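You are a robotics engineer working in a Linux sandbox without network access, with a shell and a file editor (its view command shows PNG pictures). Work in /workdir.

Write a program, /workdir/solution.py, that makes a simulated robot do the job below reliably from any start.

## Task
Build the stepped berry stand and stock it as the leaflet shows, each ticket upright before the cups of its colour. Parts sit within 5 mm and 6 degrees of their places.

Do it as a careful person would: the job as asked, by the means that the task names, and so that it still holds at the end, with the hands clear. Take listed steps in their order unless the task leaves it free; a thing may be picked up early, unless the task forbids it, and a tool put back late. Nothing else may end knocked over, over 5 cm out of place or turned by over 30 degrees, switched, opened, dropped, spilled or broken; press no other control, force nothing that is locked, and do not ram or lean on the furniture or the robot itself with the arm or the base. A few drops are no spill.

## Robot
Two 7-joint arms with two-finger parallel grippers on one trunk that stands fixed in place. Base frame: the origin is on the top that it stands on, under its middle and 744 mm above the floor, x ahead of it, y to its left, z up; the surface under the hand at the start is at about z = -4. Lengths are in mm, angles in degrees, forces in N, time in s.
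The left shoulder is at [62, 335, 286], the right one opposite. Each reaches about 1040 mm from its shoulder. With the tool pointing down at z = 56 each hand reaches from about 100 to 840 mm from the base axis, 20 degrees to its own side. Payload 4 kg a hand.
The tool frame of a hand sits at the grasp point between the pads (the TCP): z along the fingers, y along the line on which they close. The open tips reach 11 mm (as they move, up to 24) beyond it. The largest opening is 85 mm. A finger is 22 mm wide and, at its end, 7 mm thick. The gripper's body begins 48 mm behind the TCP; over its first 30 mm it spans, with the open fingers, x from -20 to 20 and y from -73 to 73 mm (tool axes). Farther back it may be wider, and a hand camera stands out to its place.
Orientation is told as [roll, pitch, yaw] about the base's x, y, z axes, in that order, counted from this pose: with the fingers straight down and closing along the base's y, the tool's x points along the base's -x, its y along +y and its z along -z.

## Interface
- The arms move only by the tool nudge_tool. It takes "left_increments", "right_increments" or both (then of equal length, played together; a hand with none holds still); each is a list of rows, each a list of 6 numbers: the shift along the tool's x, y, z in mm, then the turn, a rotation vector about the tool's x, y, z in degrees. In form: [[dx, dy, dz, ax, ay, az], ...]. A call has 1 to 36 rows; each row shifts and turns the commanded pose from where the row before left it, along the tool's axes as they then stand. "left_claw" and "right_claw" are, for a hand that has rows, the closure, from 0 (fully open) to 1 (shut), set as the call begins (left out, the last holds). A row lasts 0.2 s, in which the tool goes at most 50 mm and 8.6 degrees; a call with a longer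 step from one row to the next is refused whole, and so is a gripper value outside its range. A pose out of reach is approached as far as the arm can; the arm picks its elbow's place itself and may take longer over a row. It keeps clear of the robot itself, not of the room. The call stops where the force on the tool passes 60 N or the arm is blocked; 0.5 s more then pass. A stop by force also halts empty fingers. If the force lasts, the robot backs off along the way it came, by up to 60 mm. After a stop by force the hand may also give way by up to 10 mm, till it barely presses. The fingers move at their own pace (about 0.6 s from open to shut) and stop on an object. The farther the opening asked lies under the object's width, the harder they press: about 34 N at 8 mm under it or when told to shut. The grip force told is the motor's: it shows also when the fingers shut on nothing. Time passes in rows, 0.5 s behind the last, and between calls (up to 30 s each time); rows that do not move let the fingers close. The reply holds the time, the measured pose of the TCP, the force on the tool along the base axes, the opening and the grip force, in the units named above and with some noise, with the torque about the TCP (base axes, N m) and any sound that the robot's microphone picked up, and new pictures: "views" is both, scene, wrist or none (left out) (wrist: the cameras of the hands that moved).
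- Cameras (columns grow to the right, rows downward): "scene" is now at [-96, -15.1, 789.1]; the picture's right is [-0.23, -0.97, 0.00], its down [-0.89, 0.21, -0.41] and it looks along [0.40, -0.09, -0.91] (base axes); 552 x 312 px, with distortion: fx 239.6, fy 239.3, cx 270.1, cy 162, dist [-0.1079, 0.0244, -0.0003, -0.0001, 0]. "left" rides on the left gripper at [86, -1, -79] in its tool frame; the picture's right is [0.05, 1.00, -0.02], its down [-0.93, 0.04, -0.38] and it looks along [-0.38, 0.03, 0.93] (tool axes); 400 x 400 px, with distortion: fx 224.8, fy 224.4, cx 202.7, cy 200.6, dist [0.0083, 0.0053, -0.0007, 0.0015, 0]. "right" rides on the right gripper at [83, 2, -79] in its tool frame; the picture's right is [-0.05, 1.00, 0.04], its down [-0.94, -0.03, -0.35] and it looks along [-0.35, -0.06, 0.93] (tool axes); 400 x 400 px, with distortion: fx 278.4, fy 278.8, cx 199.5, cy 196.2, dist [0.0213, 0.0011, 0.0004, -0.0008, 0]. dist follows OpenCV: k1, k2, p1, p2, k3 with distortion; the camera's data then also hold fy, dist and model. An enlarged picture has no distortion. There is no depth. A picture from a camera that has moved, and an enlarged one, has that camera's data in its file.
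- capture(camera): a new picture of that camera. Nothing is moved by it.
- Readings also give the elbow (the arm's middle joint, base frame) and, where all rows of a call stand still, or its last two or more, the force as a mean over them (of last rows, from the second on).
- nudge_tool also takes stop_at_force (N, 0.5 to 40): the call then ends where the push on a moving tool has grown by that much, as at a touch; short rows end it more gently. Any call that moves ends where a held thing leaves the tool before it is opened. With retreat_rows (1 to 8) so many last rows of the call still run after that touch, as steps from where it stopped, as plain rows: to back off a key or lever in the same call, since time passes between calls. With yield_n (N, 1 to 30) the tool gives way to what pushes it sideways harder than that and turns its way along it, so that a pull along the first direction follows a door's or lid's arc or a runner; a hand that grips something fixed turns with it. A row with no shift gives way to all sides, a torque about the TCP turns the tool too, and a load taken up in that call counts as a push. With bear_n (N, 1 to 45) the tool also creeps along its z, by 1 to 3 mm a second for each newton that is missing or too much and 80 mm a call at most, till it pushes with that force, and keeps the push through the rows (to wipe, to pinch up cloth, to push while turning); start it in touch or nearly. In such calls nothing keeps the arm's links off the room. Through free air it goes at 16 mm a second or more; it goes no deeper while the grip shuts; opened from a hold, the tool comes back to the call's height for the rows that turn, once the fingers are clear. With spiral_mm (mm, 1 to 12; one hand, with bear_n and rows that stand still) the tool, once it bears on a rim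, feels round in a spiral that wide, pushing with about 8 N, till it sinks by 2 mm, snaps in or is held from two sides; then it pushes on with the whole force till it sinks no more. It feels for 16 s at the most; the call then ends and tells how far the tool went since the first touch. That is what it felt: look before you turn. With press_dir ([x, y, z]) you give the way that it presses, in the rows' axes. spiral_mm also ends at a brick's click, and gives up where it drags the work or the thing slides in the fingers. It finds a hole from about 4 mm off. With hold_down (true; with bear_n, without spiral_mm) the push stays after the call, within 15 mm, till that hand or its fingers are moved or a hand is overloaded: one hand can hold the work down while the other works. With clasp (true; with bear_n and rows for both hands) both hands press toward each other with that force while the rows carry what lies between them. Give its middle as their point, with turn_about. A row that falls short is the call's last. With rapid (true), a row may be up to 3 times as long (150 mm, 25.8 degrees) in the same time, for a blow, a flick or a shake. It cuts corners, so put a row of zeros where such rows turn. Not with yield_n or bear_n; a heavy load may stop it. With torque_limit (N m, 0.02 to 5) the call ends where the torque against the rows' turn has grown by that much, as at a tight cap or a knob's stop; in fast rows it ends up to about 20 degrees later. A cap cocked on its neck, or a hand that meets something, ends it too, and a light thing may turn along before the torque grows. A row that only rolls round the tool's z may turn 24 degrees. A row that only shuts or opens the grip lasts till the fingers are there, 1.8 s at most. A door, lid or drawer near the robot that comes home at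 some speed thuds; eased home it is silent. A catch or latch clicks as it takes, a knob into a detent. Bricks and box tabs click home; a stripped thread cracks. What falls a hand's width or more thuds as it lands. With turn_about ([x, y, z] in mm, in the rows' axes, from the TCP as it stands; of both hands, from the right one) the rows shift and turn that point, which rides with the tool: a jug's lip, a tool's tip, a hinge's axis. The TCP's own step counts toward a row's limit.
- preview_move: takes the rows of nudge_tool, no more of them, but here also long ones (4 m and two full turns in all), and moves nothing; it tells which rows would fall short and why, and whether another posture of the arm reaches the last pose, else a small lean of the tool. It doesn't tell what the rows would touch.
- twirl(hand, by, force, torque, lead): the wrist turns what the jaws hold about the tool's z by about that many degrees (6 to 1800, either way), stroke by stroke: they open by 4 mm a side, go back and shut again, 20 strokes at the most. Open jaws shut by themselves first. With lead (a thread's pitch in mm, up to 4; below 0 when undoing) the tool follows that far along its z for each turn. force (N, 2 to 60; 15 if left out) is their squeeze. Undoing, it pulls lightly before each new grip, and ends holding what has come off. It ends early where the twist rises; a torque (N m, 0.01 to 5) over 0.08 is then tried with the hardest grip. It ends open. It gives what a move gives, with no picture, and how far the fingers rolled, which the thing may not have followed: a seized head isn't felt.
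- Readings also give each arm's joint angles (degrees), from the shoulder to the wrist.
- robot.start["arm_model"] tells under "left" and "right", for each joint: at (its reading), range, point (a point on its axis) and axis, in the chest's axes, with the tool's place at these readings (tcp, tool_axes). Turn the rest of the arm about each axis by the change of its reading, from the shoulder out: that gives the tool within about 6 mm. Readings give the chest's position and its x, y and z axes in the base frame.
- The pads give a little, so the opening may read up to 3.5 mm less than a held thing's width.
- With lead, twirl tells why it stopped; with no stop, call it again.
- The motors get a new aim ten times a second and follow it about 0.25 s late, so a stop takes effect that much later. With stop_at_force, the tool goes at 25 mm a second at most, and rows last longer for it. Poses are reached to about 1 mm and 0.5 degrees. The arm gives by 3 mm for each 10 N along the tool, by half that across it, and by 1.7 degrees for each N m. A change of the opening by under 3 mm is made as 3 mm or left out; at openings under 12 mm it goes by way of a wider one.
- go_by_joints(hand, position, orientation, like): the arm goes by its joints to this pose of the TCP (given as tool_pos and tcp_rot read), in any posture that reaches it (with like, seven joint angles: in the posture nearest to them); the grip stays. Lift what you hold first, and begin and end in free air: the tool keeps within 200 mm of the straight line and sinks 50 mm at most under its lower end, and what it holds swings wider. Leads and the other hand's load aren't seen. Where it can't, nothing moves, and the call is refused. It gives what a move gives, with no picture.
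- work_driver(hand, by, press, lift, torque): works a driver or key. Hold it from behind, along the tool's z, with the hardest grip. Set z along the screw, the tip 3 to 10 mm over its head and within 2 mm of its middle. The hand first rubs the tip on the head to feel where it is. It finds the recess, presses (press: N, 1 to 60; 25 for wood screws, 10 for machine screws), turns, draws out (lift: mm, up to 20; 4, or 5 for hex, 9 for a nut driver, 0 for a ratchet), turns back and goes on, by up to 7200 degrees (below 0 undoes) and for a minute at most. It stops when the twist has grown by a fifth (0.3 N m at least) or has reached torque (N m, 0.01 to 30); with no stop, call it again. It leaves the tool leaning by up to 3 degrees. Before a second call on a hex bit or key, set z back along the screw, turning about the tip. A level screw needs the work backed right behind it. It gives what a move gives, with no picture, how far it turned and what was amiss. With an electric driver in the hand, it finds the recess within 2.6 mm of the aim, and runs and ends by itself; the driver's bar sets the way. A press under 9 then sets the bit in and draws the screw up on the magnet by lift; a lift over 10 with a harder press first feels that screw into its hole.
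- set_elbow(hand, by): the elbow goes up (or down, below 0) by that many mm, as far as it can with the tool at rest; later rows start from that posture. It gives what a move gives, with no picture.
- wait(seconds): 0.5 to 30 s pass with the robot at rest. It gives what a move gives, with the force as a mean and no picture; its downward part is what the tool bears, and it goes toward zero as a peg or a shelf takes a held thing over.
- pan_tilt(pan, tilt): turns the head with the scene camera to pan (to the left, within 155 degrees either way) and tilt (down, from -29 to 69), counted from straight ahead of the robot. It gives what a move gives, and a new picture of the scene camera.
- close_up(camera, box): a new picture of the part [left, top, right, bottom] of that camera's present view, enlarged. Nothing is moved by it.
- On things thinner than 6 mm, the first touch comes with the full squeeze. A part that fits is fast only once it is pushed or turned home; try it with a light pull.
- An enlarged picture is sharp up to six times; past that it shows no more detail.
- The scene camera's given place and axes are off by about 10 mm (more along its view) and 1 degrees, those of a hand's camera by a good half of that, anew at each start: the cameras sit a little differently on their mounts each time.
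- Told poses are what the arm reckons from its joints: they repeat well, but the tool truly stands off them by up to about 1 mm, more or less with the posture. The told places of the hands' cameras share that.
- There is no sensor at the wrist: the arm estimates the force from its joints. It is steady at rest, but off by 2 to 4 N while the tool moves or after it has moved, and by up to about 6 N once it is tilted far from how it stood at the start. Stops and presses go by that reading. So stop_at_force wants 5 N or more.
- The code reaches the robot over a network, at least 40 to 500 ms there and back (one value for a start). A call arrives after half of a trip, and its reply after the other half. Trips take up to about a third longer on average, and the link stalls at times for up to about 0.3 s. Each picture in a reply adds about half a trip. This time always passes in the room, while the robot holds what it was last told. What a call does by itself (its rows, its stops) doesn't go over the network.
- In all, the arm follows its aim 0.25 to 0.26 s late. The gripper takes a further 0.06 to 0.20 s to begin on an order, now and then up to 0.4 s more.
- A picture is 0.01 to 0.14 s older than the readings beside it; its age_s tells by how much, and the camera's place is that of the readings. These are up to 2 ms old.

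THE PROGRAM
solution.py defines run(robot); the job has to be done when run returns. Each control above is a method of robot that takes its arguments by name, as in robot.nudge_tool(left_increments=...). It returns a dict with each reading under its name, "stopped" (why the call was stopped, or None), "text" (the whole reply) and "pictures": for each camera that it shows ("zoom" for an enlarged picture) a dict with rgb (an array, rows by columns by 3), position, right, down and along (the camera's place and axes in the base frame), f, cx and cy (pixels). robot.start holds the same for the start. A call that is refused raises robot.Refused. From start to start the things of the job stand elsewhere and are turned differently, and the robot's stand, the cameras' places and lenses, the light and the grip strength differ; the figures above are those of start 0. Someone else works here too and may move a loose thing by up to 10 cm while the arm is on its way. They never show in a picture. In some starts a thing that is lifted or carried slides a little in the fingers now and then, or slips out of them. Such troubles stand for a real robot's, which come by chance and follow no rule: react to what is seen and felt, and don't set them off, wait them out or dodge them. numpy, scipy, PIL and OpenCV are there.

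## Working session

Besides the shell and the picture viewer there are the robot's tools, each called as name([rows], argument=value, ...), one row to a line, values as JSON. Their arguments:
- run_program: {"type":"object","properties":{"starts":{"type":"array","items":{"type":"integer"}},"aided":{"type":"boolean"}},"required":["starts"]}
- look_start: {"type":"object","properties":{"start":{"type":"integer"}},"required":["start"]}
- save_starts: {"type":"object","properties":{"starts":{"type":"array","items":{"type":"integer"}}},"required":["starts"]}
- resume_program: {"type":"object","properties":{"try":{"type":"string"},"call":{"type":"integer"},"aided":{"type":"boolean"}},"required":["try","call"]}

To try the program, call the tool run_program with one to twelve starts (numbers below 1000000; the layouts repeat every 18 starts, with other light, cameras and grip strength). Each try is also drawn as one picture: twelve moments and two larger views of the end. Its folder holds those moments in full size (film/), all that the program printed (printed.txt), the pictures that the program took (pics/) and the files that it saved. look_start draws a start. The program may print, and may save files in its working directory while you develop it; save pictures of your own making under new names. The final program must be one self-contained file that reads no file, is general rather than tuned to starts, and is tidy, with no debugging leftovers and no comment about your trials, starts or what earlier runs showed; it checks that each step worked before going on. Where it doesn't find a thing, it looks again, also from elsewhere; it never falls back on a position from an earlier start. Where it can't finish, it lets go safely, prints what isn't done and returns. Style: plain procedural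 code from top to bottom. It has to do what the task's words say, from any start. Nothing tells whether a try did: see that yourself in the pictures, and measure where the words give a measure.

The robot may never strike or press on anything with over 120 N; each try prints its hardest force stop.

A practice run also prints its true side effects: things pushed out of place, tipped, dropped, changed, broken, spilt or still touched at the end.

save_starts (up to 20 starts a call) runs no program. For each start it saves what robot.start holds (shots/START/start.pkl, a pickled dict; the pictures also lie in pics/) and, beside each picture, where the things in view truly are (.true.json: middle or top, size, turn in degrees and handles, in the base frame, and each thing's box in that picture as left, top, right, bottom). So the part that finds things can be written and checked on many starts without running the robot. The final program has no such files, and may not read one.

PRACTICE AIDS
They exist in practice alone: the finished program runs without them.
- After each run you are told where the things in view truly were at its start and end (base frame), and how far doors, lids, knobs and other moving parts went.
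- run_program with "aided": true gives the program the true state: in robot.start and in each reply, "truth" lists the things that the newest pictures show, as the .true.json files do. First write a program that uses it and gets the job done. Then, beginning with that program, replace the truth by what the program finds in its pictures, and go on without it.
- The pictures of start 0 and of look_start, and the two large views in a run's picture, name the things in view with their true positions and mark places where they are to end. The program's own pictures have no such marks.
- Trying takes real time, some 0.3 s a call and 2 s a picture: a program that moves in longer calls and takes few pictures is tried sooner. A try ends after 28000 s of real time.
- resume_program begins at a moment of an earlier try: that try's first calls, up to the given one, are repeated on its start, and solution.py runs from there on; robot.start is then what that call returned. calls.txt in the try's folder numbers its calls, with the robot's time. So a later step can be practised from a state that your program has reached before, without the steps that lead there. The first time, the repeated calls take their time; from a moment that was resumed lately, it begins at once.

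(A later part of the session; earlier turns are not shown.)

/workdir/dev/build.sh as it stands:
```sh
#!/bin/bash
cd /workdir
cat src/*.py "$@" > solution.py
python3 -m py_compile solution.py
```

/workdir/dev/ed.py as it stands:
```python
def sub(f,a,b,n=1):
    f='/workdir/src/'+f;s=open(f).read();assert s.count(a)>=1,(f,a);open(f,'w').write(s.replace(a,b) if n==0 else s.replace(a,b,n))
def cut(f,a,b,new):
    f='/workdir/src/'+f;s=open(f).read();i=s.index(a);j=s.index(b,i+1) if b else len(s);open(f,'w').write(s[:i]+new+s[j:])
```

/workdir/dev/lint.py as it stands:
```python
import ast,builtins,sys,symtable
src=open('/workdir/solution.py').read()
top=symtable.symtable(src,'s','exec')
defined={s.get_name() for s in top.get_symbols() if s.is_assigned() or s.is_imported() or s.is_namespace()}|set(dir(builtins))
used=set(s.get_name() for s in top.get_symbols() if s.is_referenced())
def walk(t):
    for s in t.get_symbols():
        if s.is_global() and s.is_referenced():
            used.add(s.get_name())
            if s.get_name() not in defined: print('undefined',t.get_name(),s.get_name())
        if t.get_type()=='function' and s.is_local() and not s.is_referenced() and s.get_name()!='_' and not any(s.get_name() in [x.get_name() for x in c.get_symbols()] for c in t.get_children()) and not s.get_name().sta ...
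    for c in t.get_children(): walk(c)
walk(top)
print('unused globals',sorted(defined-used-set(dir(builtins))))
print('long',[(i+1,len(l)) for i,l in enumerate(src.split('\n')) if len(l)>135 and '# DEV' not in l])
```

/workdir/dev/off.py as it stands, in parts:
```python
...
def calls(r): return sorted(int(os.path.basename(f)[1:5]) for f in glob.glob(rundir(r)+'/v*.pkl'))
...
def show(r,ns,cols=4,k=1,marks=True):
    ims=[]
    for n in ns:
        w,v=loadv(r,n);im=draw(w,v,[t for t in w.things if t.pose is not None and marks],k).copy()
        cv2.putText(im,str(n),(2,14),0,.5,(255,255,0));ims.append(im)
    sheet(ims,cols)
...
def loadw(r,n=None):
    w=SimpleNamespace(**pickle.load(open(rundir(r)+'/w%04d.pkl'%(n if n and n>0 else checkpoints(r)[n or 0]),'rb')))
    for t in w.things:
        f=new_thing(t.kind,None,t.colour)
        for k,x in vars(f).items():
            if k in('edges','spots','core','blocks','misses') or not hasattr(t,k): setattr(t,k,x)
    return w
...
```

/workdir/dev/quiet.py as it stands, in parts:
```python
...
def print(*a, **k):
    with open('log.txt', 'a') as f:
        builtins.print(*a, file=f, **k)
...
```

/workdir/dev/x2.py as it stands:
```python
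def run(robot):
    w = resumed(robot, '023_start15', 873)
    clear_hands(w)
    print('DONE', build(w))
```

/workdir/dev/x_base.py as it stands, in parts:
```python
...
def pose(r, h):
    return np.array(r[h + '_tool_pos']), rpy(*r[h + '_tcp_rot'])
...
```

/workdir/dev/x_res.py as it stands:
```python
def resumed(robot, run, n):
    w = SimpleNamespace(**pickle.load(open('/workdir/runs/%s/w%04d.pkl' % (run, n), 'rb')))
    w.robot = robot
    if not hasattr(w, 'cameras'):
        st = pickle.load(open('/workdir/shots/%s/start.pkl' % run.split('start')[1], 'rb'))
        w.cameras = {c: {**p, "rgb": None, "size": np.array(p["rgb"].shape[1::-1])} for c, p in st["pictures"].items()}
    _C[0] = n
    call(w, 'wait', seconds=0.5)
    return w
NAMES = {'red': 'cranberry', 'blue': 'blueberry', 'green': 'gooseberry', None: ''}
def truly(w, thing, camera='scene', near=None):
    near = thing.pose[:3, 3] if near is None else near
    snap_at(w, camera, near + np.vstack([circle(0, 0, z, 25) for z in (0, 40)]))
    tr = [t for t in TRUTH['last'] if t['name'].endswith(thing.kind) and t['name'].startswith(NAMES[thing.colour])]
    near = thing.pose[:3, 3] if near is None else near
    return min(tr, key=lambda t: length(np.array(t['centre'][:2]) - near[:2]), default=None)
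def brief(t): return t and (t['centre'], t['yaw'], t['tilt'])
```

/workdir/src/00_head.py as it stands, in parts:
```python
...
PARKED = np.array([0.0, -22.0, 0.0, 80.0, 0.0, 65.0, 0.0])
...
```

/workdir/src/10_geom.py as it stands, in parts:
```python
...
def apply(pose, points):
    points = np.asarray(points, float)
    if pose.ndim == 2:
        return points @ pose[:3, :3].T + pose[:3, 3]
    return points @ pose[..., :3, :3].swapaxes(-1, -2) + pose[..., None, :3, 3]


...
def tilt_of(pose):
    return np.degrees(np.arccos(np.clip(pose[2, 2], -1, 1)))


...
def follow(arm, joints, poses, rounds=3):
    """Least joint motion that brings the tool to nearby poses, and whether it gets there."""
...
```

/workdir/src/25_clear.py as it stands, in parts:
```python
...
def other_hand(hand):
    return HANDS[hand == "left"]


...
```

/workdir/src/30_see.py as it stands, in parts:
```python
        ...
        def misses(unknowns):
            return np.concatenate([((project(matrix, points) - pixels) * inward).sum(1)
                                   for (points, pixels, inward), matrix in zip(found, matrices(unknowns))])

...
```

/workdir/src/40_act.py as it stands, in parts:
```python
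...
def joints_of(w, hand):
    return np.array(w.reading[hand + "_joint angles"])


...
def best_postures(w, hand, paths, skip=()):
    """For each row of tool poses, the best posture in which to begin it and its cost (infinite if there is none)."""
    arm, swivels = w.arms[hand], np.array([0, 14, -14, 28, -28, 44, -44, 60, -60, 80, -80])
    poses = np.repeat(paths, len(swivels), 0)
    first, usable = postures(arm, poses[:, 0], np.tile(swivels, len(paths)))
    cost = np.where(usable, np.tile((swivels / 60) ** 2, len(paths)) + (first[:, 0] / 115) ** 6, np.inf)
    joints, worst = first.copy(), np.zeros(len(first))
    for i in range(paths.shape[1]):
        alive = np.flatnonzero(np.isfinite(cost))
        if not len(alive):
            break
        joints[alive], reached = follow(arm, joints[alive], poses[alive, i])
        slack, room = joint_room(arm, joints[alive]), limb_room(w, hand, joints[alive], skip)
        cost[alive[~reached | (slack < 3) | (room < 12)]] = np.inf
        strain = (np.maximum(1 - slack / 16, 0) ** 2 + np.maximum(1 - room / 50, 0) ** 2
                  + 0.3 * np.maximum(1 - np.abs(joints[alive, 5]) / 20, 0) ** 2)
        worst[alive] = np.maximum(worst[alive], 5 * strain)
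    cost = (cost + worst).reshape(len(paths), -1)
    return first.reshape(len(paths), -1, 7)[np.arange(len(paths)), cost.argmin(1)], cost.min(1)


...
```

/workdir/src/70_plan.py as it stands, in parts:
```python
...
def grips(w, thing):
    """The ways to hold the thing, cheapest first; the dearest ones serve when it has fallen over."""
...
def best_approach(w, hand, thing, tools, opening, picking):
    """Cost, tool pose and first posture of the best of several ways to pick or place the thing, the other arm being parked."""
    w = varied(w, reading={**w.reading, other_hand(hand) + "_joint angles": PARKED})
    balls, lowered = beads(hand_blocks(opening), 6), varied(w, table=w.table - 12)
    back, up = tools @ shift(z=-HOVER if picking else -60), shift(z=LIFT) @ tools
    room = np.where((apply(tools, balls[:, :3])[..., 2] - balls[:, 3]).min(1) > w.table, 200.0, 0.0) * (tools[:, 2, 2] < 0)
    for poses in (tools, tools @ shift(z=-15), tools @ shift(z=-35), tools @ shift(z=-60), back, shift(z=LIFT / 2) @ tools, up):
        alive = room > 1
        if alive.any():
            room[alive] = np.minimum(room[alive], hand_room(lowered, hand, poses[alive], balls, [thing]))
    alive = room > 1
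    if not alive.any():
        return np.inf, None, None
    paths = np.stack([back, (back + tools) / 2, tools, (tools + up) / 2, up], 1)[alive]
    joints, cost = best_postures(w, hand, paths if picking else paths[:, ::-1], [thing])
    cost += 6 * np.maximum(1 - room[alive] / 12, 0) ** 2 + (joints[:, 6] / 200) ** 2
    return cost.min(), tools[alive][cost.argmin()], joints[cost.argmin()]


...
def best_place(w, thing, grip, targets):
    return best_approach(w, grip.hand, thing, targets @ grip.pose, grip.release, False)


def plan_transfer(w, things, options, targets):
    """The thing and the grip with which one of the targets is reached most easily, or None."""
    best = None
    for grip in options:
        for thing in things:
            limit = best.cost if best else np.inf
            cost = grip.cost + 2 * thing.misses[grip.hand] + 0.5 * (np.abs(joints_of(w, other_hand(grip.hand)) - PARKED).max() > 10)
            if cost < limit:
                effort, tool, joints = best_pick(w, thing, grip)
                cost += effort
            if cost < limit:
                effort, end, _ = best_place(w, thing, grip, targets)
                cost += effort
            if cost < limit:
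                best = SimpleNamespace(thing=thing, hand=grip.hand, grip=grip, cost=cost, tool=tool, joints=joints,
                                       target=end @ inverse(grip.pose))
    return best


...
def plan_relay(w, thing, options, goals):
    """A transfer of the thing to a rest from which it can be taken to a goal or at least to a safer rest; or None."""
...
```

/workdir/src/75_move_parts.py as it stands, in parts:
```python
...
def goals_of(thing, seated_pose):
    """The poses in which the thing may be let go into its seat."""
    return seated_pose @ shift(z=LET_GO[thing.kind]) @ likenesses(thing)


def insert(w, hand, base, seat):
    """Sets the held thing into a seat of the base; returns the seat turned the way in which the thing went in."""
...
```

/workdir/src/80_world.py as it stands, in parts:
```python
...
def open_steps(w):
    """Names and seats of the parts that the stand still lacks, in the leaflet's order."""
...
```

resume_program(try="023_start15", call=873, aided=true)

```text
start 15: the program ran to its end; ended at 1596 s after 288 calls; force stops 0; side effects: none; picture: runs/031_start15/film.png
truly, at the start (base frame, mm): grooved plinth middle [346.0, -192.0, 13.0], turned -89.0 degrees; stepped side middle [474.0, 135.0, 62.0], turned 92.0 degrees; stepped side middle [528.0, 137.0, 62.0], turned 92.0 degrees; cup tread middle [146.0, -17.0, 1.0], turned -108.0 degrees; cup tread middle [305.0, 157.0, 1.0], turned -89.0 degrees; cup tread middle [402.0, 154.0, 1.0], turned 90.0 degrees; cranberry cup middle [655.0, -604.0, 30.0], turned 153.0 degrees; cranberry cup middle [142.0, -213.0, 30.0], turned 13.0 degrees; cranberry cup middle [355.0, -397.0, 30.0], turned -104.0 degrees; cranberry ticket middle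 [476.0, -503.0, 20.0], turned -90.0 degrees; blueberry cup middle [345.0, -668.0, 30.0], turned -108.0 degrees; blueberry cup middle [254.0, -447.0, 30.0], turned 9.0 degrees; blueberry ticket middle [476.0, -423.0, 20.0], turned 90.0 degrees; gooseberry cup middle [550.0, -336.0, 30.0], turned -43.0 degrees; gooseberry cup middle [324.0, -522.0, 30.0], turned -164.0 degrees; gooseberry ticket middle [476.0, -583.0, 20.0], turned 90.0 degrees
truly, at the end (base frame, mm): grooved plinth middle [346.0, -192.0, 13.0], turned -89.0 degrees; stepped side middle [360.0, -326.0, 62.0], turned 1.0 degrees; stepped side middle [357.0, -58.0, 62.0], turned 1.0 degrees; cup tread middle [359.0, -191.0, 80.0], turned -90.0 degrees; cup tread middle [287.0, -193.0, 46.0], turned -90.0 degrees; cup tread middle [430.0, -192.0, 115.0], turned 90.0 degrees; cranberry cup middle [287.0, -113.0, 79.0], turned -96.0 degrees; cranberry cup middle [429.0, -112.0, 148.0], turned -57.0 degrees; cranberry cup middle [358.0, -112.0, 113.0], turned -33.0 degrees; cranberry ticket middle [228.0, -113.0, 39.0], turned -89.0 degrees; blueberry cup middle [429.0, -192.0, 148.0], turned 139.0 degrees; blueberry cup middle [287.0, -192.0, 79.0], turned -58.0 degrees; blueberry cup middle [359.0, -191.0, 113.0], turned 9.0 degrees; blueberry ticket middle [229.0, -193.0, 40.0], turned -90.0 degrees; gooseberry cup middle [432.0, -272.0, 148.0], turned 118.0 degrees; gooseberry cup middle [358.0, -272.0, 113.0], turned -24.0 degrees
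```

```bash
cd /workdir; grep -v "seat .* cup" runs/031*/log.txt | cut -c1-200 | head -50
```

```text
== call 879 clock 1211.1 cpu 0
green ticket right cost 0.2 lean 0 [ 475.52 -583.16   -1.94]
  loose [ 0.19 -0.32  0.01 -0.08] 1.0
  loose [ 0.33 -0.26  0.01  0.18] 1.0
  loose [ 0.49  0.24  0.02 -0.03] 1.0
  grip 0.1 56.9
  board 0.96 1.0  held [0.03 0.47 0.01 0.02 0.   0.1 ] 4.4 56.9
  board 1.0 1.0  held [ 0.08 -0.39  0.01 -0.11  0.    0.07] 4.4 56.9
  board 1.0 1.0  held [ 0.02 -0.18 -0.01  0.08  0.   -0.12] 4.4 57.5
green ticket left cost 4.8 lean 17 [475.62 134.54  -1.88]
  loose [ 0.81  2.36 -0.49 -0.13] 0.58
  loose [ 0.   -0.34  0.07  0.01] 0.67
  loose [ 0.76  0.11 -0.03 -0.17] 0.48
  green ticket 0.73TROUBLE: the green ticket is not where it was.
== call 912 clock 1271.7 cpu 12
green ticket left cost 6.2 lean 12 [455.06 147.48  -5.98]
  loose [-9.95  3.14 -0.    1.97] 0.78
TROUBLE: the green ticket is not where it was.
== call 915 clock 1277.5 cpu 13
green ticket left cost 8.2 lean 12 [451.96 137.51  -5.98]
  loose [-0.02 -0.66 -0.   -0.46] 0.52
  loose [ 0.23 -0.08  0.    0.06] 0.48
  green ticket 0.49TROUBLE: the green ticket is not where it was.
== call 926 clock 1299.7 cpu 15
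  SEEK green ticket scene (array([451.96, 133.63,  24.39]), 0) 1.0
  EXAMINE green ticket (array([453.17, 134.64,  24.41]), 0) 0.85
green ticket left cost 10.2 lean 12 [453.18 134.64  -5.95]
  loose [-7.46 -1.16 -0.    1.61] 0.72
TROUBLE: the green ticket is not where it was.
== call 944 clock 1337.1 cpu 19
  stand [-0.05  1.03  0.1   0.12] 0.74
  stand [-0.32 -0.76  0.08  0.08] 0.8
  stand [-0.02 -0.45 -0.03 -0.01] 0.77
  seat red ticket [ 0.65 -0.3  -0.16  0.26 -0.19 -0.13] 0.92 97
  seat blue ticket [-0.2  -0.02 -0.4   0.14  0.06 -0.63] 1.0 130
green ticket left cost 12.2 lean 12 [451.84 142.07  -5.96]
  loose [ 0.12 -0.36 -0.   -2.96] 0.63
  loose [ 6.48 -0.82 -0.    1.62] 0.52
  loose [ 3.29  3.51 -0.    3.44] 0.54
  grip 1.3 57.8
  board 0.07 0.07  held [ 0.01  0.02  0.   -0.    0.   -0.  ] 4.8 57.4
  board 0.07 0.19  held [-0.01 -0.02 -0.    0.   -0.   -0.  ] 4.8 57.0
  watch [ 0.36 -0.12  0.04] 0.77 433
  stand [-0.45 -0.87 -0.01  0.2 ] 0.68
  board 0.36 0.45 SLID  held [ 0.18  0.2   0.23 -0.03  0.46 -0.01] 4.4 57.1
  stand [ 0.81  0.41 -0.03 -0.01] 0.55
  board 0.0 0.08  held [-0. -0. -0.  0. -0. -0.] 4.4 57.6
  MEASURE [ 0.11 -0.02 -9.01  0.01 -0.08 -0.01] 0.75 [ 0.11 -0.09 -8.94  0.01 -0.   -0.01]
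  board 0.3 0.3  held [-0.01  0.1  -0.   -0.01 -0.    0.  ] 4.4 57.1
  watch [-0.07  0.27 -0.12] 0.76 431
```

```bash
cd /workdir; sed -i "s#f='/workdir/src/'+f;#f='/workdir/src/'+f.replace('.py','')+'.py';#" dev/ed.py; python3 /tmp/e.py && dev/build.sh dev/quiet.py dev/x_res.py dev/x2.py; python3 dev/lint.py | grep undef; cat > /tmp/t.py <<'E'
import sys;sys.path.insert(0,'/workdir/dev')
from off import *
r='031_start15'
ns=[n for n in calls(r) if 900<n<942];print(ns)
show(r,ns[:12],4)
E
python3 /tmp/t.py
```

```text
[907, 909, 911, 915, 923, 925, 932, 935, 938, 941]
```

View /workdir/pics/a.png

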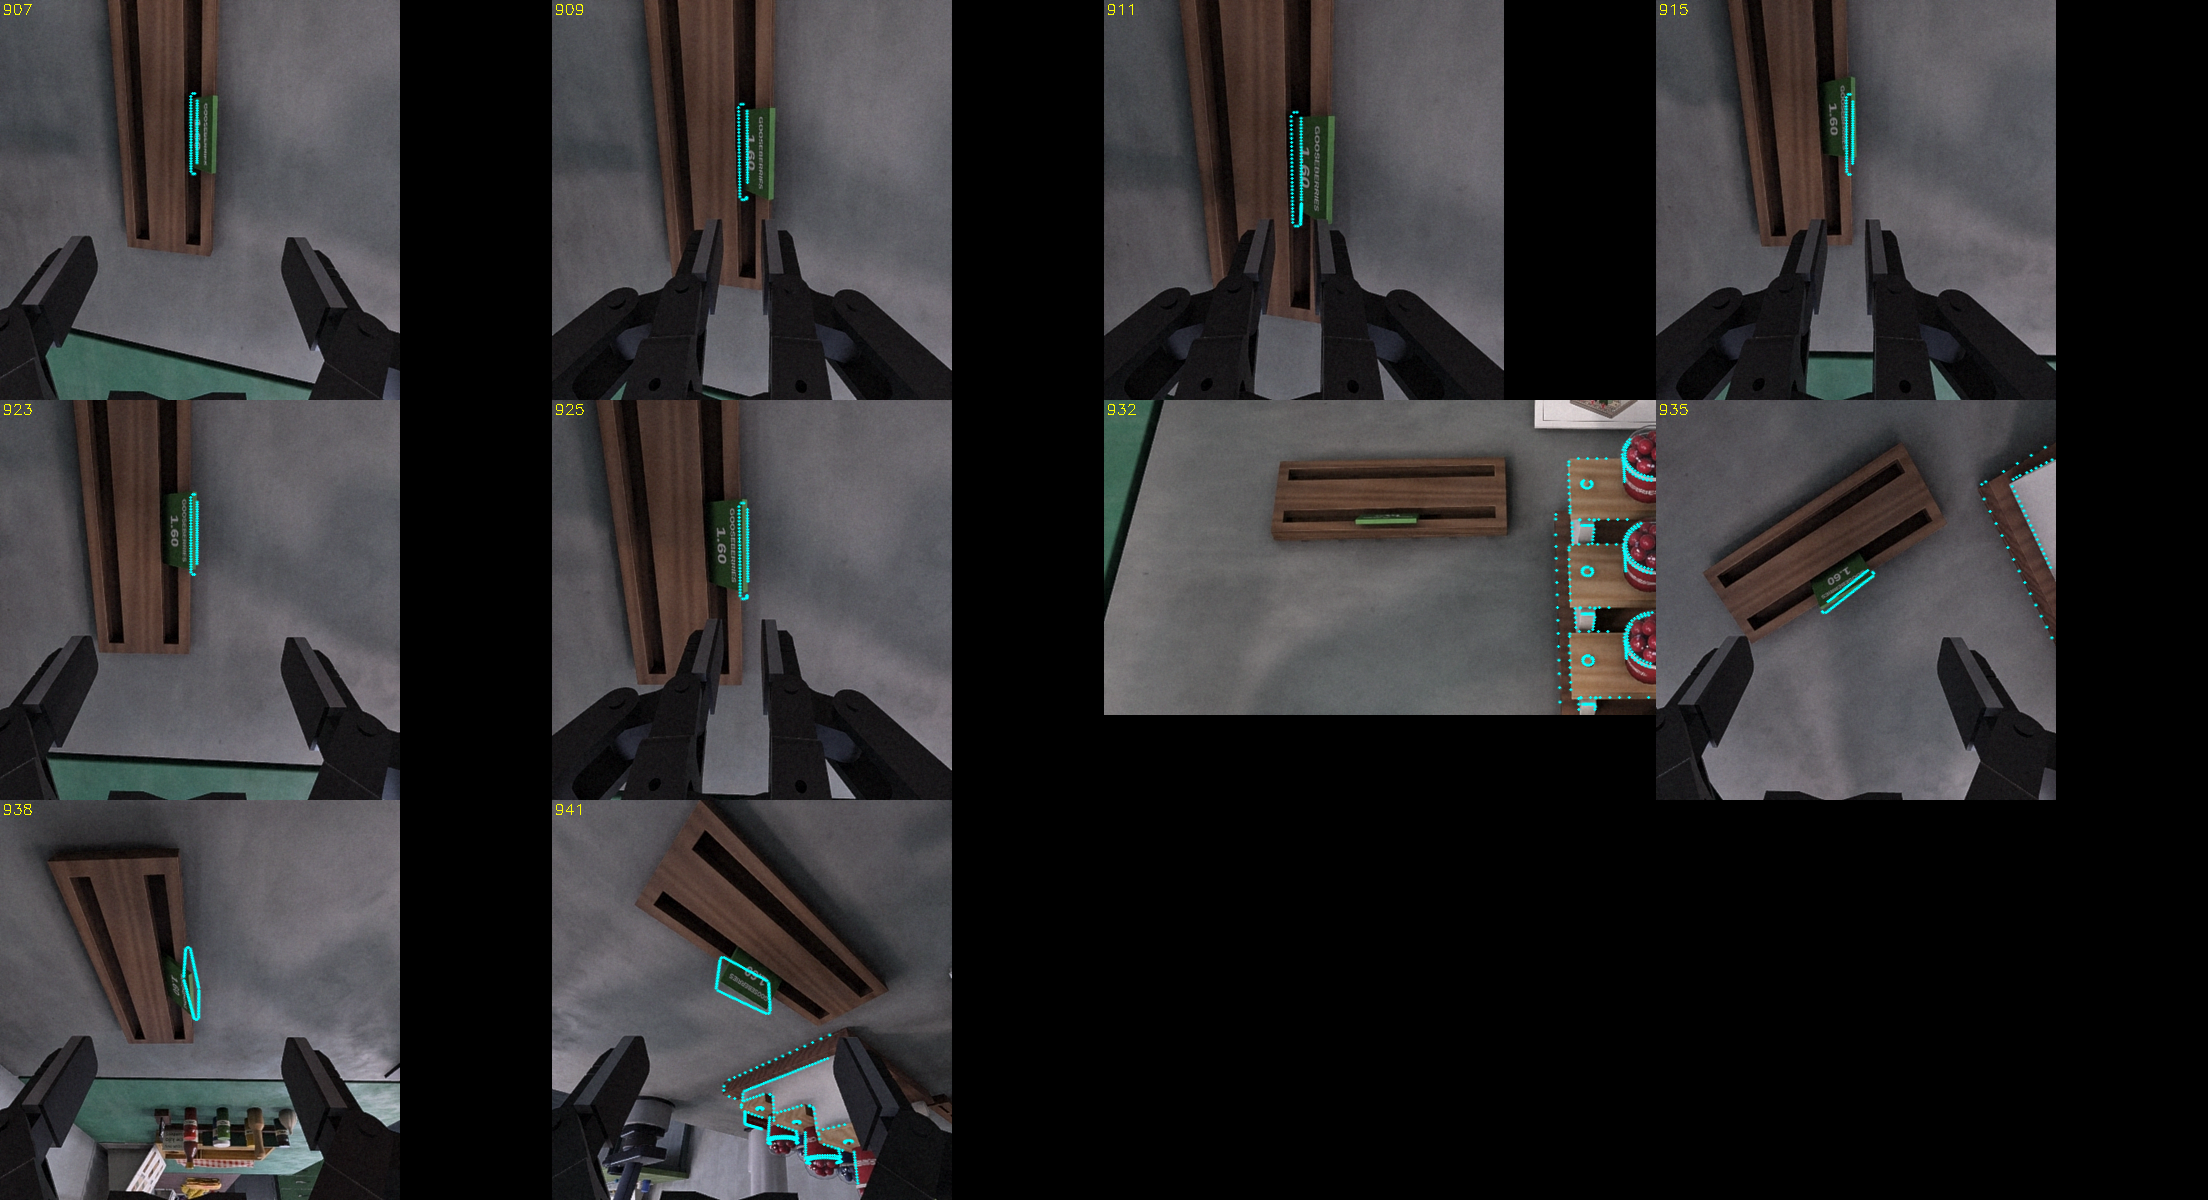

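```bash
cd /workdir; sed -i 's/turn(X, np.arange(-30, 31, 10))/turn(X, np.arange(-40, 41, 10))/' src/72_check.py; grep -c "ends_in_place\|check_lean" src/72_check.py; dev/build.sh dev/quiet.py dev/x_res.py dev/x2.py; python3 dev/lint.py | grep undef; cat dev/x2.py
```

```text
3
def run(robot):
    w = resumed(robot, '023_start15', 873)
    clear_hands(w)
    print('DONE', build(w))
```

resume_program(try="023_start15", call=873, aided=true)

```text
start 15: the program ran to its end; ended at 1274 s after 47 calls; force stops 0; side effects: none; picture: runs/032_start15/film.png
truly, at the start (base frame, mm): grooved plinth middle [346.0, -192.0, 13.0], turned -89.0 degrees; stepped side middle [474.0, 135.0, 62.0], turned 92.0 degrees; stepped side middle [528.0, 137.0, 62.0], turned 92.0 degrees; cup tread middle [146.0, -17.0, 1.0], turned -108.0 degrees; cup tread middle [305.0, 157.0, 1.0], turned -89.0 degrees; cup tread middle [402.0, 154.0, 1.0], turned 90.0 degrees; cranberry cup middle [655.0, -604.0, 30.0], turned 153.0 degrees; cranberry cup middle [142.0, -213.0, 30.0], turned 13.0 degrees; cranberry cup middle [355.0, -397.0, 30.0], turned -104.0 degrees; cranberry ticket middle [476.0, -503.0, 20.0], turned -90.0 degrees; blueberry cup middle [345.0, -668.0, 30.0], turned -108.0 degrees; blueberry cup middle [254.0, -447.0, 30.0], turned 9.0 degrees; blueberry ticket middle [476.0, -423.0, 20.0], turned 90.0 degrees; gooseberry cup middle [550.0, -336.0, 30.0], turned -43.0 degrees; gooseberry cup middle [324.0, -522.0, 30.0], turned -164.0 degrees; gooseberry ticket middle [476.0, -583.0, 20.0], turned 90.0 degrees
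truly, at the end (base frame, mm): grooved plinth middle [346.0, -192.0, 13.0], turned -89.0 degrees; stepped side middle [360.0, -326.0, 62.0], turned 1.0 degrees; stepped side middle [357.0, -58.0, 62.0], turned 1.0 degrees; cup tread middle [359.0, -191.0, 80.0], turned -90.0 degrees; cup tread middle [287.0, -193.0, 46.0], turned -90.0 degrees; cup tread middle [430.0, -192.0, 115.0], turned 90.0 degrees; cranberry cup middle [287.0, -112.0, 79.0], turned -96.0 degrees; cranberry cup middle [429.0, -112.0, 148.0], turned -57.0 degrees; cranberry cup middle [358.0, -112.0, 113.0], turned -33.0 degrees; cranberry ticket middle [228.0, -113.0, 40.0], turned -89.0 degrees; blueberry cup middle [429.0, -192.0, 148.0], turned 139.0 degrees; blueberry cup middle [287.0, -192.0, 79.0], turned -58.0 degrees; blueberry cup middle [359.0, -191.0, 113.0], turned 9.0 degrees; blueberry ticket middle [229.0, -193.0, 40.0], turned -90.0 degrees; gooseberry cup middle [432.0, -272.0, 148.0], turned 118.0 degrees; gooseberry cup middle [358.0, -272.0, 113.0], turned -24.0 degrees
```

```bash
cd /workdir; grep -v "seat .* cup" runs/032*/log.txt | cut -c1-260 | head -50
```

```text
== call 879 clock 1211.1 cpu 0
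green ticket right cost 9.0 lean 24 [ 475.52 -583.16   -1.94]
  loose [ 0.99 -0.2   0.01 -0.02] 1.0
  loose [-0.16 -0.27  0.02  0.19] 1.0
  loose [-0.21  0.05  0.01 -0.23] 1.0
  grip 0.1 57.2
  board 1.0  held [-0.06 -0.27 -0.01 -0.    0.   -0.02] 4.4 56.7
  board 0.97  held [ 0.02  0.01  0.01 -0.   -0.    0.  ] 4.4 56.8
  watch [ 0.27 -0.22  0.15] 0.72 463
  stand [-0.55  0.15 -0.04 -0.05] 0.61
  board 1.0  held [-0.02  0.12 -0.    0.    0.    0.01] 4.4 56.9
  stand [ 0.59 -0.8  -0.06  0.21] 0.58
  board 1.0  held [ 0.    0.01  0.    0.   -0.   -0.01] 4.4 57.2
  in [-0.27 -0.05  3.49  0.19  0.   -0.09]
  stand [-0.35  0.61 -0.05 -0.08] 0.77
  seat green ticket [-0.46  0.07 -0.24 -0.02 -0.13  0.57] 1.0 60
== call 906 clock 1250.0 cpu 4
  stand [0.27 1.34 0.08 0.01] 0.76
  stand [-0.05 -1.54  0.13  0.07] 0.8
  stand [-0.26 -0.32  0.05 -0.04] 0.78
  seat red ticket [ 0.44 -0.2  -0.07  0.21 -0.22 -0.06] 0.92 97
  seat green ticket [ 0.13  0.37 -0.01 -0.02 -0.62 -0.53] 0.91 128
  seat blue ticket [-0.33 -0.23 -0.95  0.19  1.07 -1.1 ] 1.0 129
DONE True
```

```bash
cd /workdir; sed -i 's/873/902/' dev/x2.py; dev/build.sh dev/quiet.py dev/x_res.py dev/x2.py
```

```text
(no output)
```

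resume_program(try="023_start15", call=902, aided=true)

```text
start 15: the program ran to its end; ended at 1991 s after 510 calls; force stops 0; side effects: bs ticket2 is still touched; picture: runs/033_start15/film.png
truly, at the start (base frame, mm): grooved plinth middle [346.0, -192.0, 13.0], turned -89.0 degrees; stepped side middle [474.0, 135.0, 62.0], turned 92.0 degrees; stepped side middle [528.0, 137.0, 62.0], turned 92.0 degrees; cup tread middle [146.0, -17.0, 1.0], turned -108.0 degrees; cup tread middle [305.0, 157.0, 1.0], turned -89.0 degrees; cup tread middle [402.0, 154.0, 1.0], turned 90.0 degrees; cranberry cup middle [655.0, -604.0, 30.0], turned 153.0 degrees; cranberry cup middle [142.0, -213.0, 30.0], turned 13.0 degrees; cranberry cup middle [355.0, -397.0, 30.0], turned -104.0 degrees; cranberry ticket middle [476.0, -503.0, 20.0], turned -90.0 degrees; blueberry cup middle [345.0, -668.0, 30.0], turned -108.0 degrees; blueberry cup middle [254.0, -447.0, 30.0], turned 9.0 degrees; blueberry ticket middle [476.0, -423.0, 20.0], turned 90.0 degrees; gooseberry cup middle [550.0, -336.0, 30.0], turned -43.0 degrees; gooseberry cup middle [324.0, -522.0, 30.0], turned -164.0 degrees; gooseberry ticket middle [476.0, -583.0, 20.0], turned 90.0 degrees
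truly, at the end (base frame, mm): grooved plinth middle [346.0, -192.0, 13.0], turned -89.0 degrees; stepped side middle [360.0, -326.0, 62.0], turned 1.0 degrees; stepped side middle [357.0, -58.0, 62.0], turned 1.0 degrees; cup tread middle [359.0, -191.0, 80.0], turned -90.0 degrees; cup tread middle [287.0, -193.0, 46.0], turned -90.0 degrees; cup tread middle [430.0, -192.0, 115.0], turned 90.0 degrees; cranberry cup middle [287.0, -112.0, 79.0], turned -96.0 degrees; cranberry cup middle [429.0, -112.0, 148.0], turned -57.0 degrees; cranberry cup middle [358.0, -112.0, 113.0], turned -33.0 degrees; cranberry ticket middle [228.0, -113.0, 40.0], turned -89.0 degrees; blueberry cup middle [429.0, -192.0, 148.0], turned 139.0 degrees; blueberry cup middle [287.0, -192.0, 79.0], turned -58.0 degrees; blueberry cup middle [359.0, -191.0, 113.0], turned 9.0 degrees; blueberry ticket middle [229.0, -193.0, 40.0], turned -90.0 degrees; gooseberry cup middle [432.0, -272.0, 148.0], turned 118.0 degrees; gooseberry cup middle [358.0, -272.0, 113.0], turned -24.0 degrees
```

```bash
cd /workdir; grep -v "seat .* cup\|^  stand" runs/033*/log.txt | cut -c1-200 | head -70; dev/build.sh dev/quiet.py; df -h . | tail -1
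```

```text
== call 908 clock 1267.8 cpu 0
  SEEK green ticket scene (array([348.4 ,  98.53,  -3.79]), 90) 1.0
  EXAMINE green ticket (array([348.36,  98.56,  -4.11]), 90) 0.99
green ticket right cost 39.9 lean 12 [359.3   92.13  -4.1 ]
  loose [-0.24  0.07  1.09 -0.  ] 1.0
  loose [ 0.11  0.06  0.75 -0.  ] 1.0
  loose [-0.25  0.03  0.65 -0.  ] 0.71
  grip 0.3 4.7
  board 0.42 SLID 0.95  held [ 0.8   0.39 -1.88 -0.09 -1.66  0.07] 60.5 4.3
TROUBLE: the green ticket cannot be set down as it is held.
== call 1000 clock 1386.8 cpu 10
TROUBLE: the green ticket cannot be set down as it is held.
== call 1000 clock 1386.8 cpu 10
  board 0.94  held [-0.17 -0.13 -0.1   0.04 -0.01 -0.01] 60.5 4.1
TROUBLE: the green ticket cannot be set down as it is held.
== call 1003 clock 1389.7 cpu 11
  board 0.94  held [ 0.17  0.04  0.19 -0.04  0.06  0.02] 60.5 3.6
  board 0.97  held [-0.   -0.15 -0.06 -0.02 -0.04  0.03] 60.5 4.2
  board 0.96  held [-0.16  0.18 -0.09  0.05 -0.   -0.05] 60.5 4.4
green ticket right cost 41.4 lean 12 [356.35  94.2   -4.04]
  loose [-1.35  0.11 -4.13 -0.  ] 1.0
  loose [-0.15  0.1   0.68 -0.  ] 1.0
  loose [ 0.08 -0.    0.57 -0.  ] 0.74
  grip 0.6 2.1
LOST [('cranberry ticket', [228.0, -113.0, 40.0], 1)]
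TROUBLE: the green ticket slipped out.
== call 1054 clock 1454.3 cpu 20
  seat red ticket [ 0.54 -0.08 -0.48  0.47 -0.13 -0.13] 0.92 98
  seat blue ticket [ 0.01 -0.24 -0.67  0.17  0.54 -0.96] 1.0 129
  SEEK green ticket scene (array([299.85, 116.16,  -3.79]), 90) 1.0
  EXAMINE green ticket (array([314.  , 126.25,  -4.35]), 90) 0.91
green ticket right cost 44.3 lean 12 [324.51 133.34  -4.34]
  loose [ 0.15  0.04 -0.63 -0.  ] 1.0
  loose [-0.02  0.07  0.25  0.  ] 1.0
  loose [-0.44  0.09  0.87 -0.  ] 0.94
  grip 0.3 4.7
  board 0.58 SLID 1.0  held [ 1.65 -0.08  1.38 -0.   -2.78  0.04] 60.5 3.9
TROUBLE: the green ticket cannot be set down as it is held.
== call 1100 clock 1532.8 cpu 29
  board 1.0  held [-0.07  0.02 -0.1  -0.01 -0.04  0.02] 60.5 2.7
  board 1.0  held [ 0.   -0.13  0.09 -0.02  0.04  0.02] 60.5 3.3
  board 1.0  held [ 0.25  0.05  0.05 -0.01 -0.01  0.01] 60.5 3.6
green ticket right cost 45.8 lean 12 [324.62 133.47  -4.2 ]
  loose [-0.14  0.   -0.7  -0.  ] 1.0
  loose [-0.07  0.09 -0.01  0.  ] 1.0
  loose [-0.25  0.09  1.03 -0.  ] 0.9
  grip 0.3 4.4
  board 0.58 SLID 1.0  held [ 1.42 -0.15  0.99  0.03 -2.56  0.02] 60.5 4.1
TROUBLE: the green ticket cannot be set down as it is held.
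== call 1130 clock 1578.3 cpu 39
  board 1.0  held [ 0.1  -0.18  0.08 -0.02 -0.    0.05] 60.5 3.9
  board 1.0  held [-0.4  -0.23 -0.22  0.06 -0.01 -0.06] 60.5 3.5
  board 1.0  held [ 0.15  0.28  0.06 -0.06 -0.01  0.04] 60.5 3.2
green ticket right cost 47.8 lean 12 [324.69 134.    -4.05]
  loose [ 0.31  0.05 -0.72 -0.  ] 1.0
  loose [ 0.29 -0.   -0.    0.  ] 1.0
  loose [ 0.03  0.02 -0.17  0.  ] 0.94
  grip 0.3 4.5
  board 0.58 SLID 1.0  held [ 2.22  0.44  1.38  0.02 -2.94 -0.07] 60.5 3.1
TROUBLE: the green ticket cannot be set down as it is held.
== call 1160 clock 1624.7 cpu 50
  board 1.0  held [-0.18  0.02 -0.12 -0.02 -0.02  0.04] 60.5 3.6
  board 1.0  held [ 0.02 -0.1   0.1   0.04  0.04 -0.02] 60.5 3.9
  board 1.0  held [ 0.    0.21  0.01 -0.04  0.   -0.  ] 60.5 3.9
  seat red ticket [ 0.81 -0.25  0.07  0.28 -0.24 -0.17] 0.9 97
  seat blue ticket [-0.23 -0.46 -0.61 -0.18  0.72 -1.09] 1.0 130
green ticket right cost 49.8 lean 12 [325.99 134.33  -4.12]
  loose [ 0.81  0.02 -0.52 -0.  ] 1.0
  loose [ 0.12 -0.01  0.14  0.  ] 1.0
  loose [-0.01  0.08  0.26 -0.  ] 0.86
/dev/vda        252G  6.7G   75G   9% /
```

```bash
cd /workdir; grep -v "seat .* cup\|^  stand\|loose" runs/033*/log.txt | cut -c1-200 | tail -22; tail -5 runs/033*/calls.txt | cut -c1-200; cat > /tmp/t.py <<'E'
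import sys;sys.path.insert(0,'/workdir/dev')
from off import *
r='033_start15'
w=loadw(r,1000)
t=w.held['right'];g=w.grasp['right'];hold=w.hold['right']
t.pose=g.origin;w.held['right']=None
name,seat=open_steps(w)[0];goals=goals_of(t,w.plinth.pose@seat);G=grips(w,t)
p=plan_transfer(w,[t],G,goals);print(p and p.cost)
p=p or plan_relay(w,t,G,goals)
print(p.hand,p.cost,p.target[:3,3],tilt_of(p.target),(p.target@p.grip.pose))
c,tool,j=best_place(w,t,p.grip,p.target[None]);print(c,j,follow(w.arms['right'],j,tool[None],8)[0])
E
python3 /tmp/t.py
```

```text
  board 0.49 SLID 0.94  held [ 2.75  0.5  -0.31  0.03 -2.01 -0.08] 60.5 3.1
TROUBLE: the green ticket cannot be set down as it is held.
== call 1279 clock 1799.5 cpu 70
  board 0.94  held [-0.33  0.23 -0.24 -0.05 -0.05  0.05] 60.5 3.7
  board 0.94  held [-0.02  0.06  0.07  0.06  0.05 -0.06] 60.5 2.9
  board 0.94  held [ 0.15  0.05  0.04 -0.02 -0.01  0.02] 60.5 3.4
   [1290] nudge_tool stopped: stopped in row 10 (right hand): the force on the tool changed by as much as was asked; the
green ticket right cost 53.8 lean 12 [327.57 135.81  -4.12]
  grip 0.3 4.1
  board 0.58 SLID 1.0  held [ 1.84 -0.4   1.04 -0.01 -2.94  0.1 ] 60.5 3.6
TROUBLE: the green ticket cannot be set down as it is held.
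== call 1309 clock 1845.8 cpu 80
  board 1.0  held [-0.27  0.02 -0.16 -0.01 -0.03  0.02] 60.5 3.6
  board 1.0  held [ 0.34  0.03  0.25  0.03  0.05 -0.04] 60.5 4.0
  board 1.0  held [-0.05  0.05  0.01 -0.02  0.    0.01] 60.5 3.9
  seat red ticket [ 0.44 -0.41  0.03  0.06 -0.09 -0.23] 0.92 97
  seat blue ticket [-0.73 -0.3  -0.65  0.28  1.07 -1.21] 1.0 130
green ticket right cost 55.8 lean 12 [329.29 138.65  -4.01]
  grip 0.3 4.1
  board 0.58 SLID 1.0  held [ 2.4   0.29  1.18  0.02 -3.06 -0.04] 60.5 4.1
TROUBLE: the green ticket cannot be set down as it is held.
DONE False
1408 1985.8 s nudge_tool
1409 1986.9 s nudge_tool
1410 1989.7 s nudge_tool
1411 1989.7 s close_up
1412 1990.8 s nudge_tool
None
right 37.4199338538077 [ 474.21 -581.65   -1.94] 0.0005832461415918369 [[   0.21   -0.01    0.98  455.14]
 [  -0.     -1.     -0.01 -581.51]
 [   0.98   -0.     -0.21   31.21]
 [   0.      0.      0.      1.  ]]
6.681408571801941 [ -58.29   65.99   14.15  136.95 -114.08   99.07 -165.42] [[ -58.74   78.65   12.12  130.09 -116.25  101.74 -160.44]]
```

```bash
cd /workdir; cat > /tmp/e.py <<'E'
import sys;sys.path.insert(0,'/workdir/dev')
from ed import *
sub('70_plan','''    room = np.where((apply(tools, balls[:, :3])[..., 2] - balls[:, 3]).min(1) > w.table, 200.0, 0.0) * (tools[:, 2, 2] < 0)
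''','''    above = apply(tools, balls[:, :3])[..., 2] - balls[:, 3] - w.table
    # Only the finger tips may come close to the table, and a plan leaves room for a load that sits a little askew.
    room = (above[:, balls[:, 2] < -20].min(1) - 6 * (w.held[hand] is None)) * (above.min(1) > 0) * (tools[:, 2, 2] < 0)
''')
sub('70_plan','''            cost = grip.cost + 2 * thing.misses[grip.hand] + 0.5 * (np.abs(joints_of(w, other_hand(grip.hand)) - PARKED).max() > 10)
''','''            cost = grip.cost + thing.misses[grip.hand] * w.random.uniform(1, 4)
            cost += 0.5 * (np.abs(joints_of(w, other_hand(grip.hand)) - PARKED).max() > 10)
''')
sub('10_geom','[14, 75, 132, 140, 141], [0, 61, 4, 3, 0]','[14, 75, 132, 140, 144], [0, 61, 4, 3, 0]')
sub('40_act','''        cost[alive[~reached | (slack < 3) | (room < 12)]] = np.inf''','''        cost[alive[~reached | (slack < 1 + reserve) | (room < 10 + reserve)]] = np.inf''')
sub('40_act','''    joints, worst = first.copy(), np.zeros(len(first))
''','''    joints, worst, reserve = first.copy(), np.zeros(len(first)), 2 * (w.held[hand] is None)
''')
E
python3 /tmp/e.py; dev/build.sh dev/quiet.py dev/x_res.py dev/x2.py
```

```text
(no output)
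```

resume_program(try="023_start15", call=902, aided=true)

```text
start 15: the program ran to its end; ended at 1512 s after 190 calls; force stops 0; side effects: none; picture: runs/034_start15/film.png
truly, at the start (base frame, mm): grooved plinth middle [346.0, -192.0, 13.0], turned -89.0 degrees; stepped side middle [474.0, 135.0, 62.0], turned 92.0 degrees; stepped side middle [528.0, 137.0, 62.0], turned 92.0 degrees; cup tread middle [146.0, -17.0, 1.0], turned -108.0 degrees; cup tread middle [305.0, 157.0, 1.0], turned -89.0 degrees; cup tread middle [402.0, 154.0, 1.0], turned 90.0 degrees; cranberry cup middle [655.0, -604.0, 30.0], turned 153.0 degrees; cranberry cup middle [142.0, -213.0, 30.0], turned 13.0 degrees; cranberry cup middle [355.0, -397.0, 30.0], turned -104.0 degrees; cranberry ticket middle [476.0, -503.0, 20.0], turned -90.0 degrees; blueberry cup middle [345.0, -668.0, 30.0], turned -108.0 degrees; blueberry cup middle [254.0, -447.0, 30.0], turned 9.0 degrees; blueberry ticket middle [476.0, -423.0, 20.0], turned 90.0 degrees; gooseberry cup middle [550.0, -336.0, 30.0], turned -43.0 degrees; gooseberry cup middle [324.0, -522.0, 30.0], turned -164.0 degrees; gooseberry ticket middle [476.0, -583.0, 20.0], turned 90.0 degrees
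truly, at the end (base frame, mm): grooved plinth middle [346.0, -192.0, 13.0], turned -89.0 degrees; stepped side middle [360.0, -326.0, 62.0], turned 1.0 degrees; stepped side middle [357.0, -58.0, 62.0], turned 1.0 degrees; cup tread middle [359.0, -191.0, 80.0], turned -90.0 degrees; cup tread middle [287.0, -192.0, 46.0], turned -90.0 degrees; cup tread middle [430.0, -192.0, 115.0], turned 90.0 degrees; cranberry cup middle [287.0, -112.0, 79.0], turned -96.0 degrees; cranberry cup middle [429.0, -112.0, 148.0], turned -57.0 degrees; cranberry cup middle [358.0, -112.0, 113.0], turned -33.0 degrees; cranberry ticket middle [228.0, -113.0, 39.0], turned -89.0 degrees; blueberry cup middle [429.0, -192.0, 148.0], turned 139.0 degrees; blueberry cup middle [287.0, -192.0, 79.0], turned -58.0 degrees; blueberry cup middle [359.0, -191.0, 113.0], turned 9.0 degrees; blueberry ticket middle [229.0, -193.0, 40.0], turned -90.0 degrees; gooseberry cup middle [432.0, -272.0, 148.0], turned 118.0 degrees; gooseberry cup middle [358.0, -272.0, 113.0], turned -24.0 degrees
```

```bash
cd /workdir; grep -v "seat .* cup\|^  stand" runs/034*/log.txt | cut -c1-200 | head -70; dev/build.sh dev/quiet.py
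```

```text
== call 908 clock 1267.8 cpu 0
  SEEK green ticket scene (array([348.4 ,  98.53,  -3.79]), 90) 1.0
  EXAMINE green ticket (array([333.08, 107.44,  -4.12]), 90) 0.99
green ticket right cost 41.9 lean 24 [359.24  92.04  -4.12]
  loose [-0.57  0.03  1.17  0.  ] 0.93
  loose [ 0.44  0.06 -0.37  0.  ] 0.76
  loose [-0.16 -0.07  0.02 -0.  ] 0.81
  grip 0.3 2.5
  board 0.59 SLID 1.0  held [ 2.89  0.2   0.4   0.04 -3.83  0.06] 60.5 0.7
  board 0.61 SLID 1.0  held [-5.32 -0.05  1.09  0.01  4.83  0.  ] 60.5 1.8
  board 1.0  held [ 0.22  0.36 -0.02 -0.03 -0.05  0.01] 60.5 1.1
  board 0.99  held [-0.04 -0.   -0.02  0.05 -0.01 -0.05] 60.5 0.9
  board 0.44 SLID 0.94  held [ 3.93  0.02 -7.08 -0.12  5.35  0.01] 60.5 0.8
  in [-0.53  0.79 11.9  -5.29  0.02  0.03]
  board 0.53 SLID 0.99  held [-3.17  0.13  4.75  0.17 -4.53 -0.12] 60.5 1.0
  board 0.65 SLID 0.93  held [ 1.59 -0.05 -2.93 -0.02  5.52  0.02] 60.5 0.8
  in [-0.09 -1.46  7.47 -5.49  0.05 -0.08]
  board 0.56 SLID 1.0  held [-2.29  0.02  3.27  0.16 -5.73 -0.07] 60.5 1.3
  board 0.78 SLID 0.87  held [ 4.52  0.13 -6.84 -0.06  7.    0.04] 60.5 1.0
  in [-0.54 -0.06 12.1  -7.16  0.05 -0.09]
  board 0.51 SLID 0.99  held [-5.06  0.07  5.51 -0.07 -5.5   0.15] 60.5 0.9
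  board 0.62 SLID 0.91  held [ 0.8   0.1  -0.58 -0.07  3.97 -0.  ] 60.5 1.2
  in [ 0.07 -1.18  5.87 -3.84  0.15 -0.14]
green ticket right cost 13.9 lean 24 [ 472.96 -581.84   -1.94]
  loose [ 1.44  0.52  0.01 -0.17] 1.0
  loose [-0.1  -0.07  0.01  0.02] 1.0
  loose [-0.06  0.32  0.   -0.3 ] 1.0
  grip 0.1 56.4
  board 1.0  held [-0.04  0.29 -0.01  0.02  0.   -0.03] 4.4 57.1
  board 1.0  held [ 0.03 -0.01  0.01 -0.   -0.    0.  ] 4.4 57.3
  watch [ 0.31 -0.19  0.14] 0.71 466
  board 1.0  held [-0.03 -0.03 -0.01 -0.    0.    0.01] 4.4 56.8
  board 0.97  held [-0.01 -0.04 -0.    0.    0.   -0.01] 4.4 57.0
  in [ 0.17 -0.41  3.19  0.18  0.    0.44]
  seat green ticket [-0.79 -0.04  0.03  0.01 -0.13  0.12] 1.0 60
== call 1078 clock 1488.2 cpu 15
  seat red ticket [ 0.54 -0.11 -0.02  0.18 -0.21 -0.05] 0.93 97
  seat green ticket [-0.66  0.55 -0.27  0.22 -0.15 -0.69] 0.92 128
  seat blue ticket [-0.32  0.17 -0.7   0.6   0.73 -0.87] 1.0 129
DONE True
```

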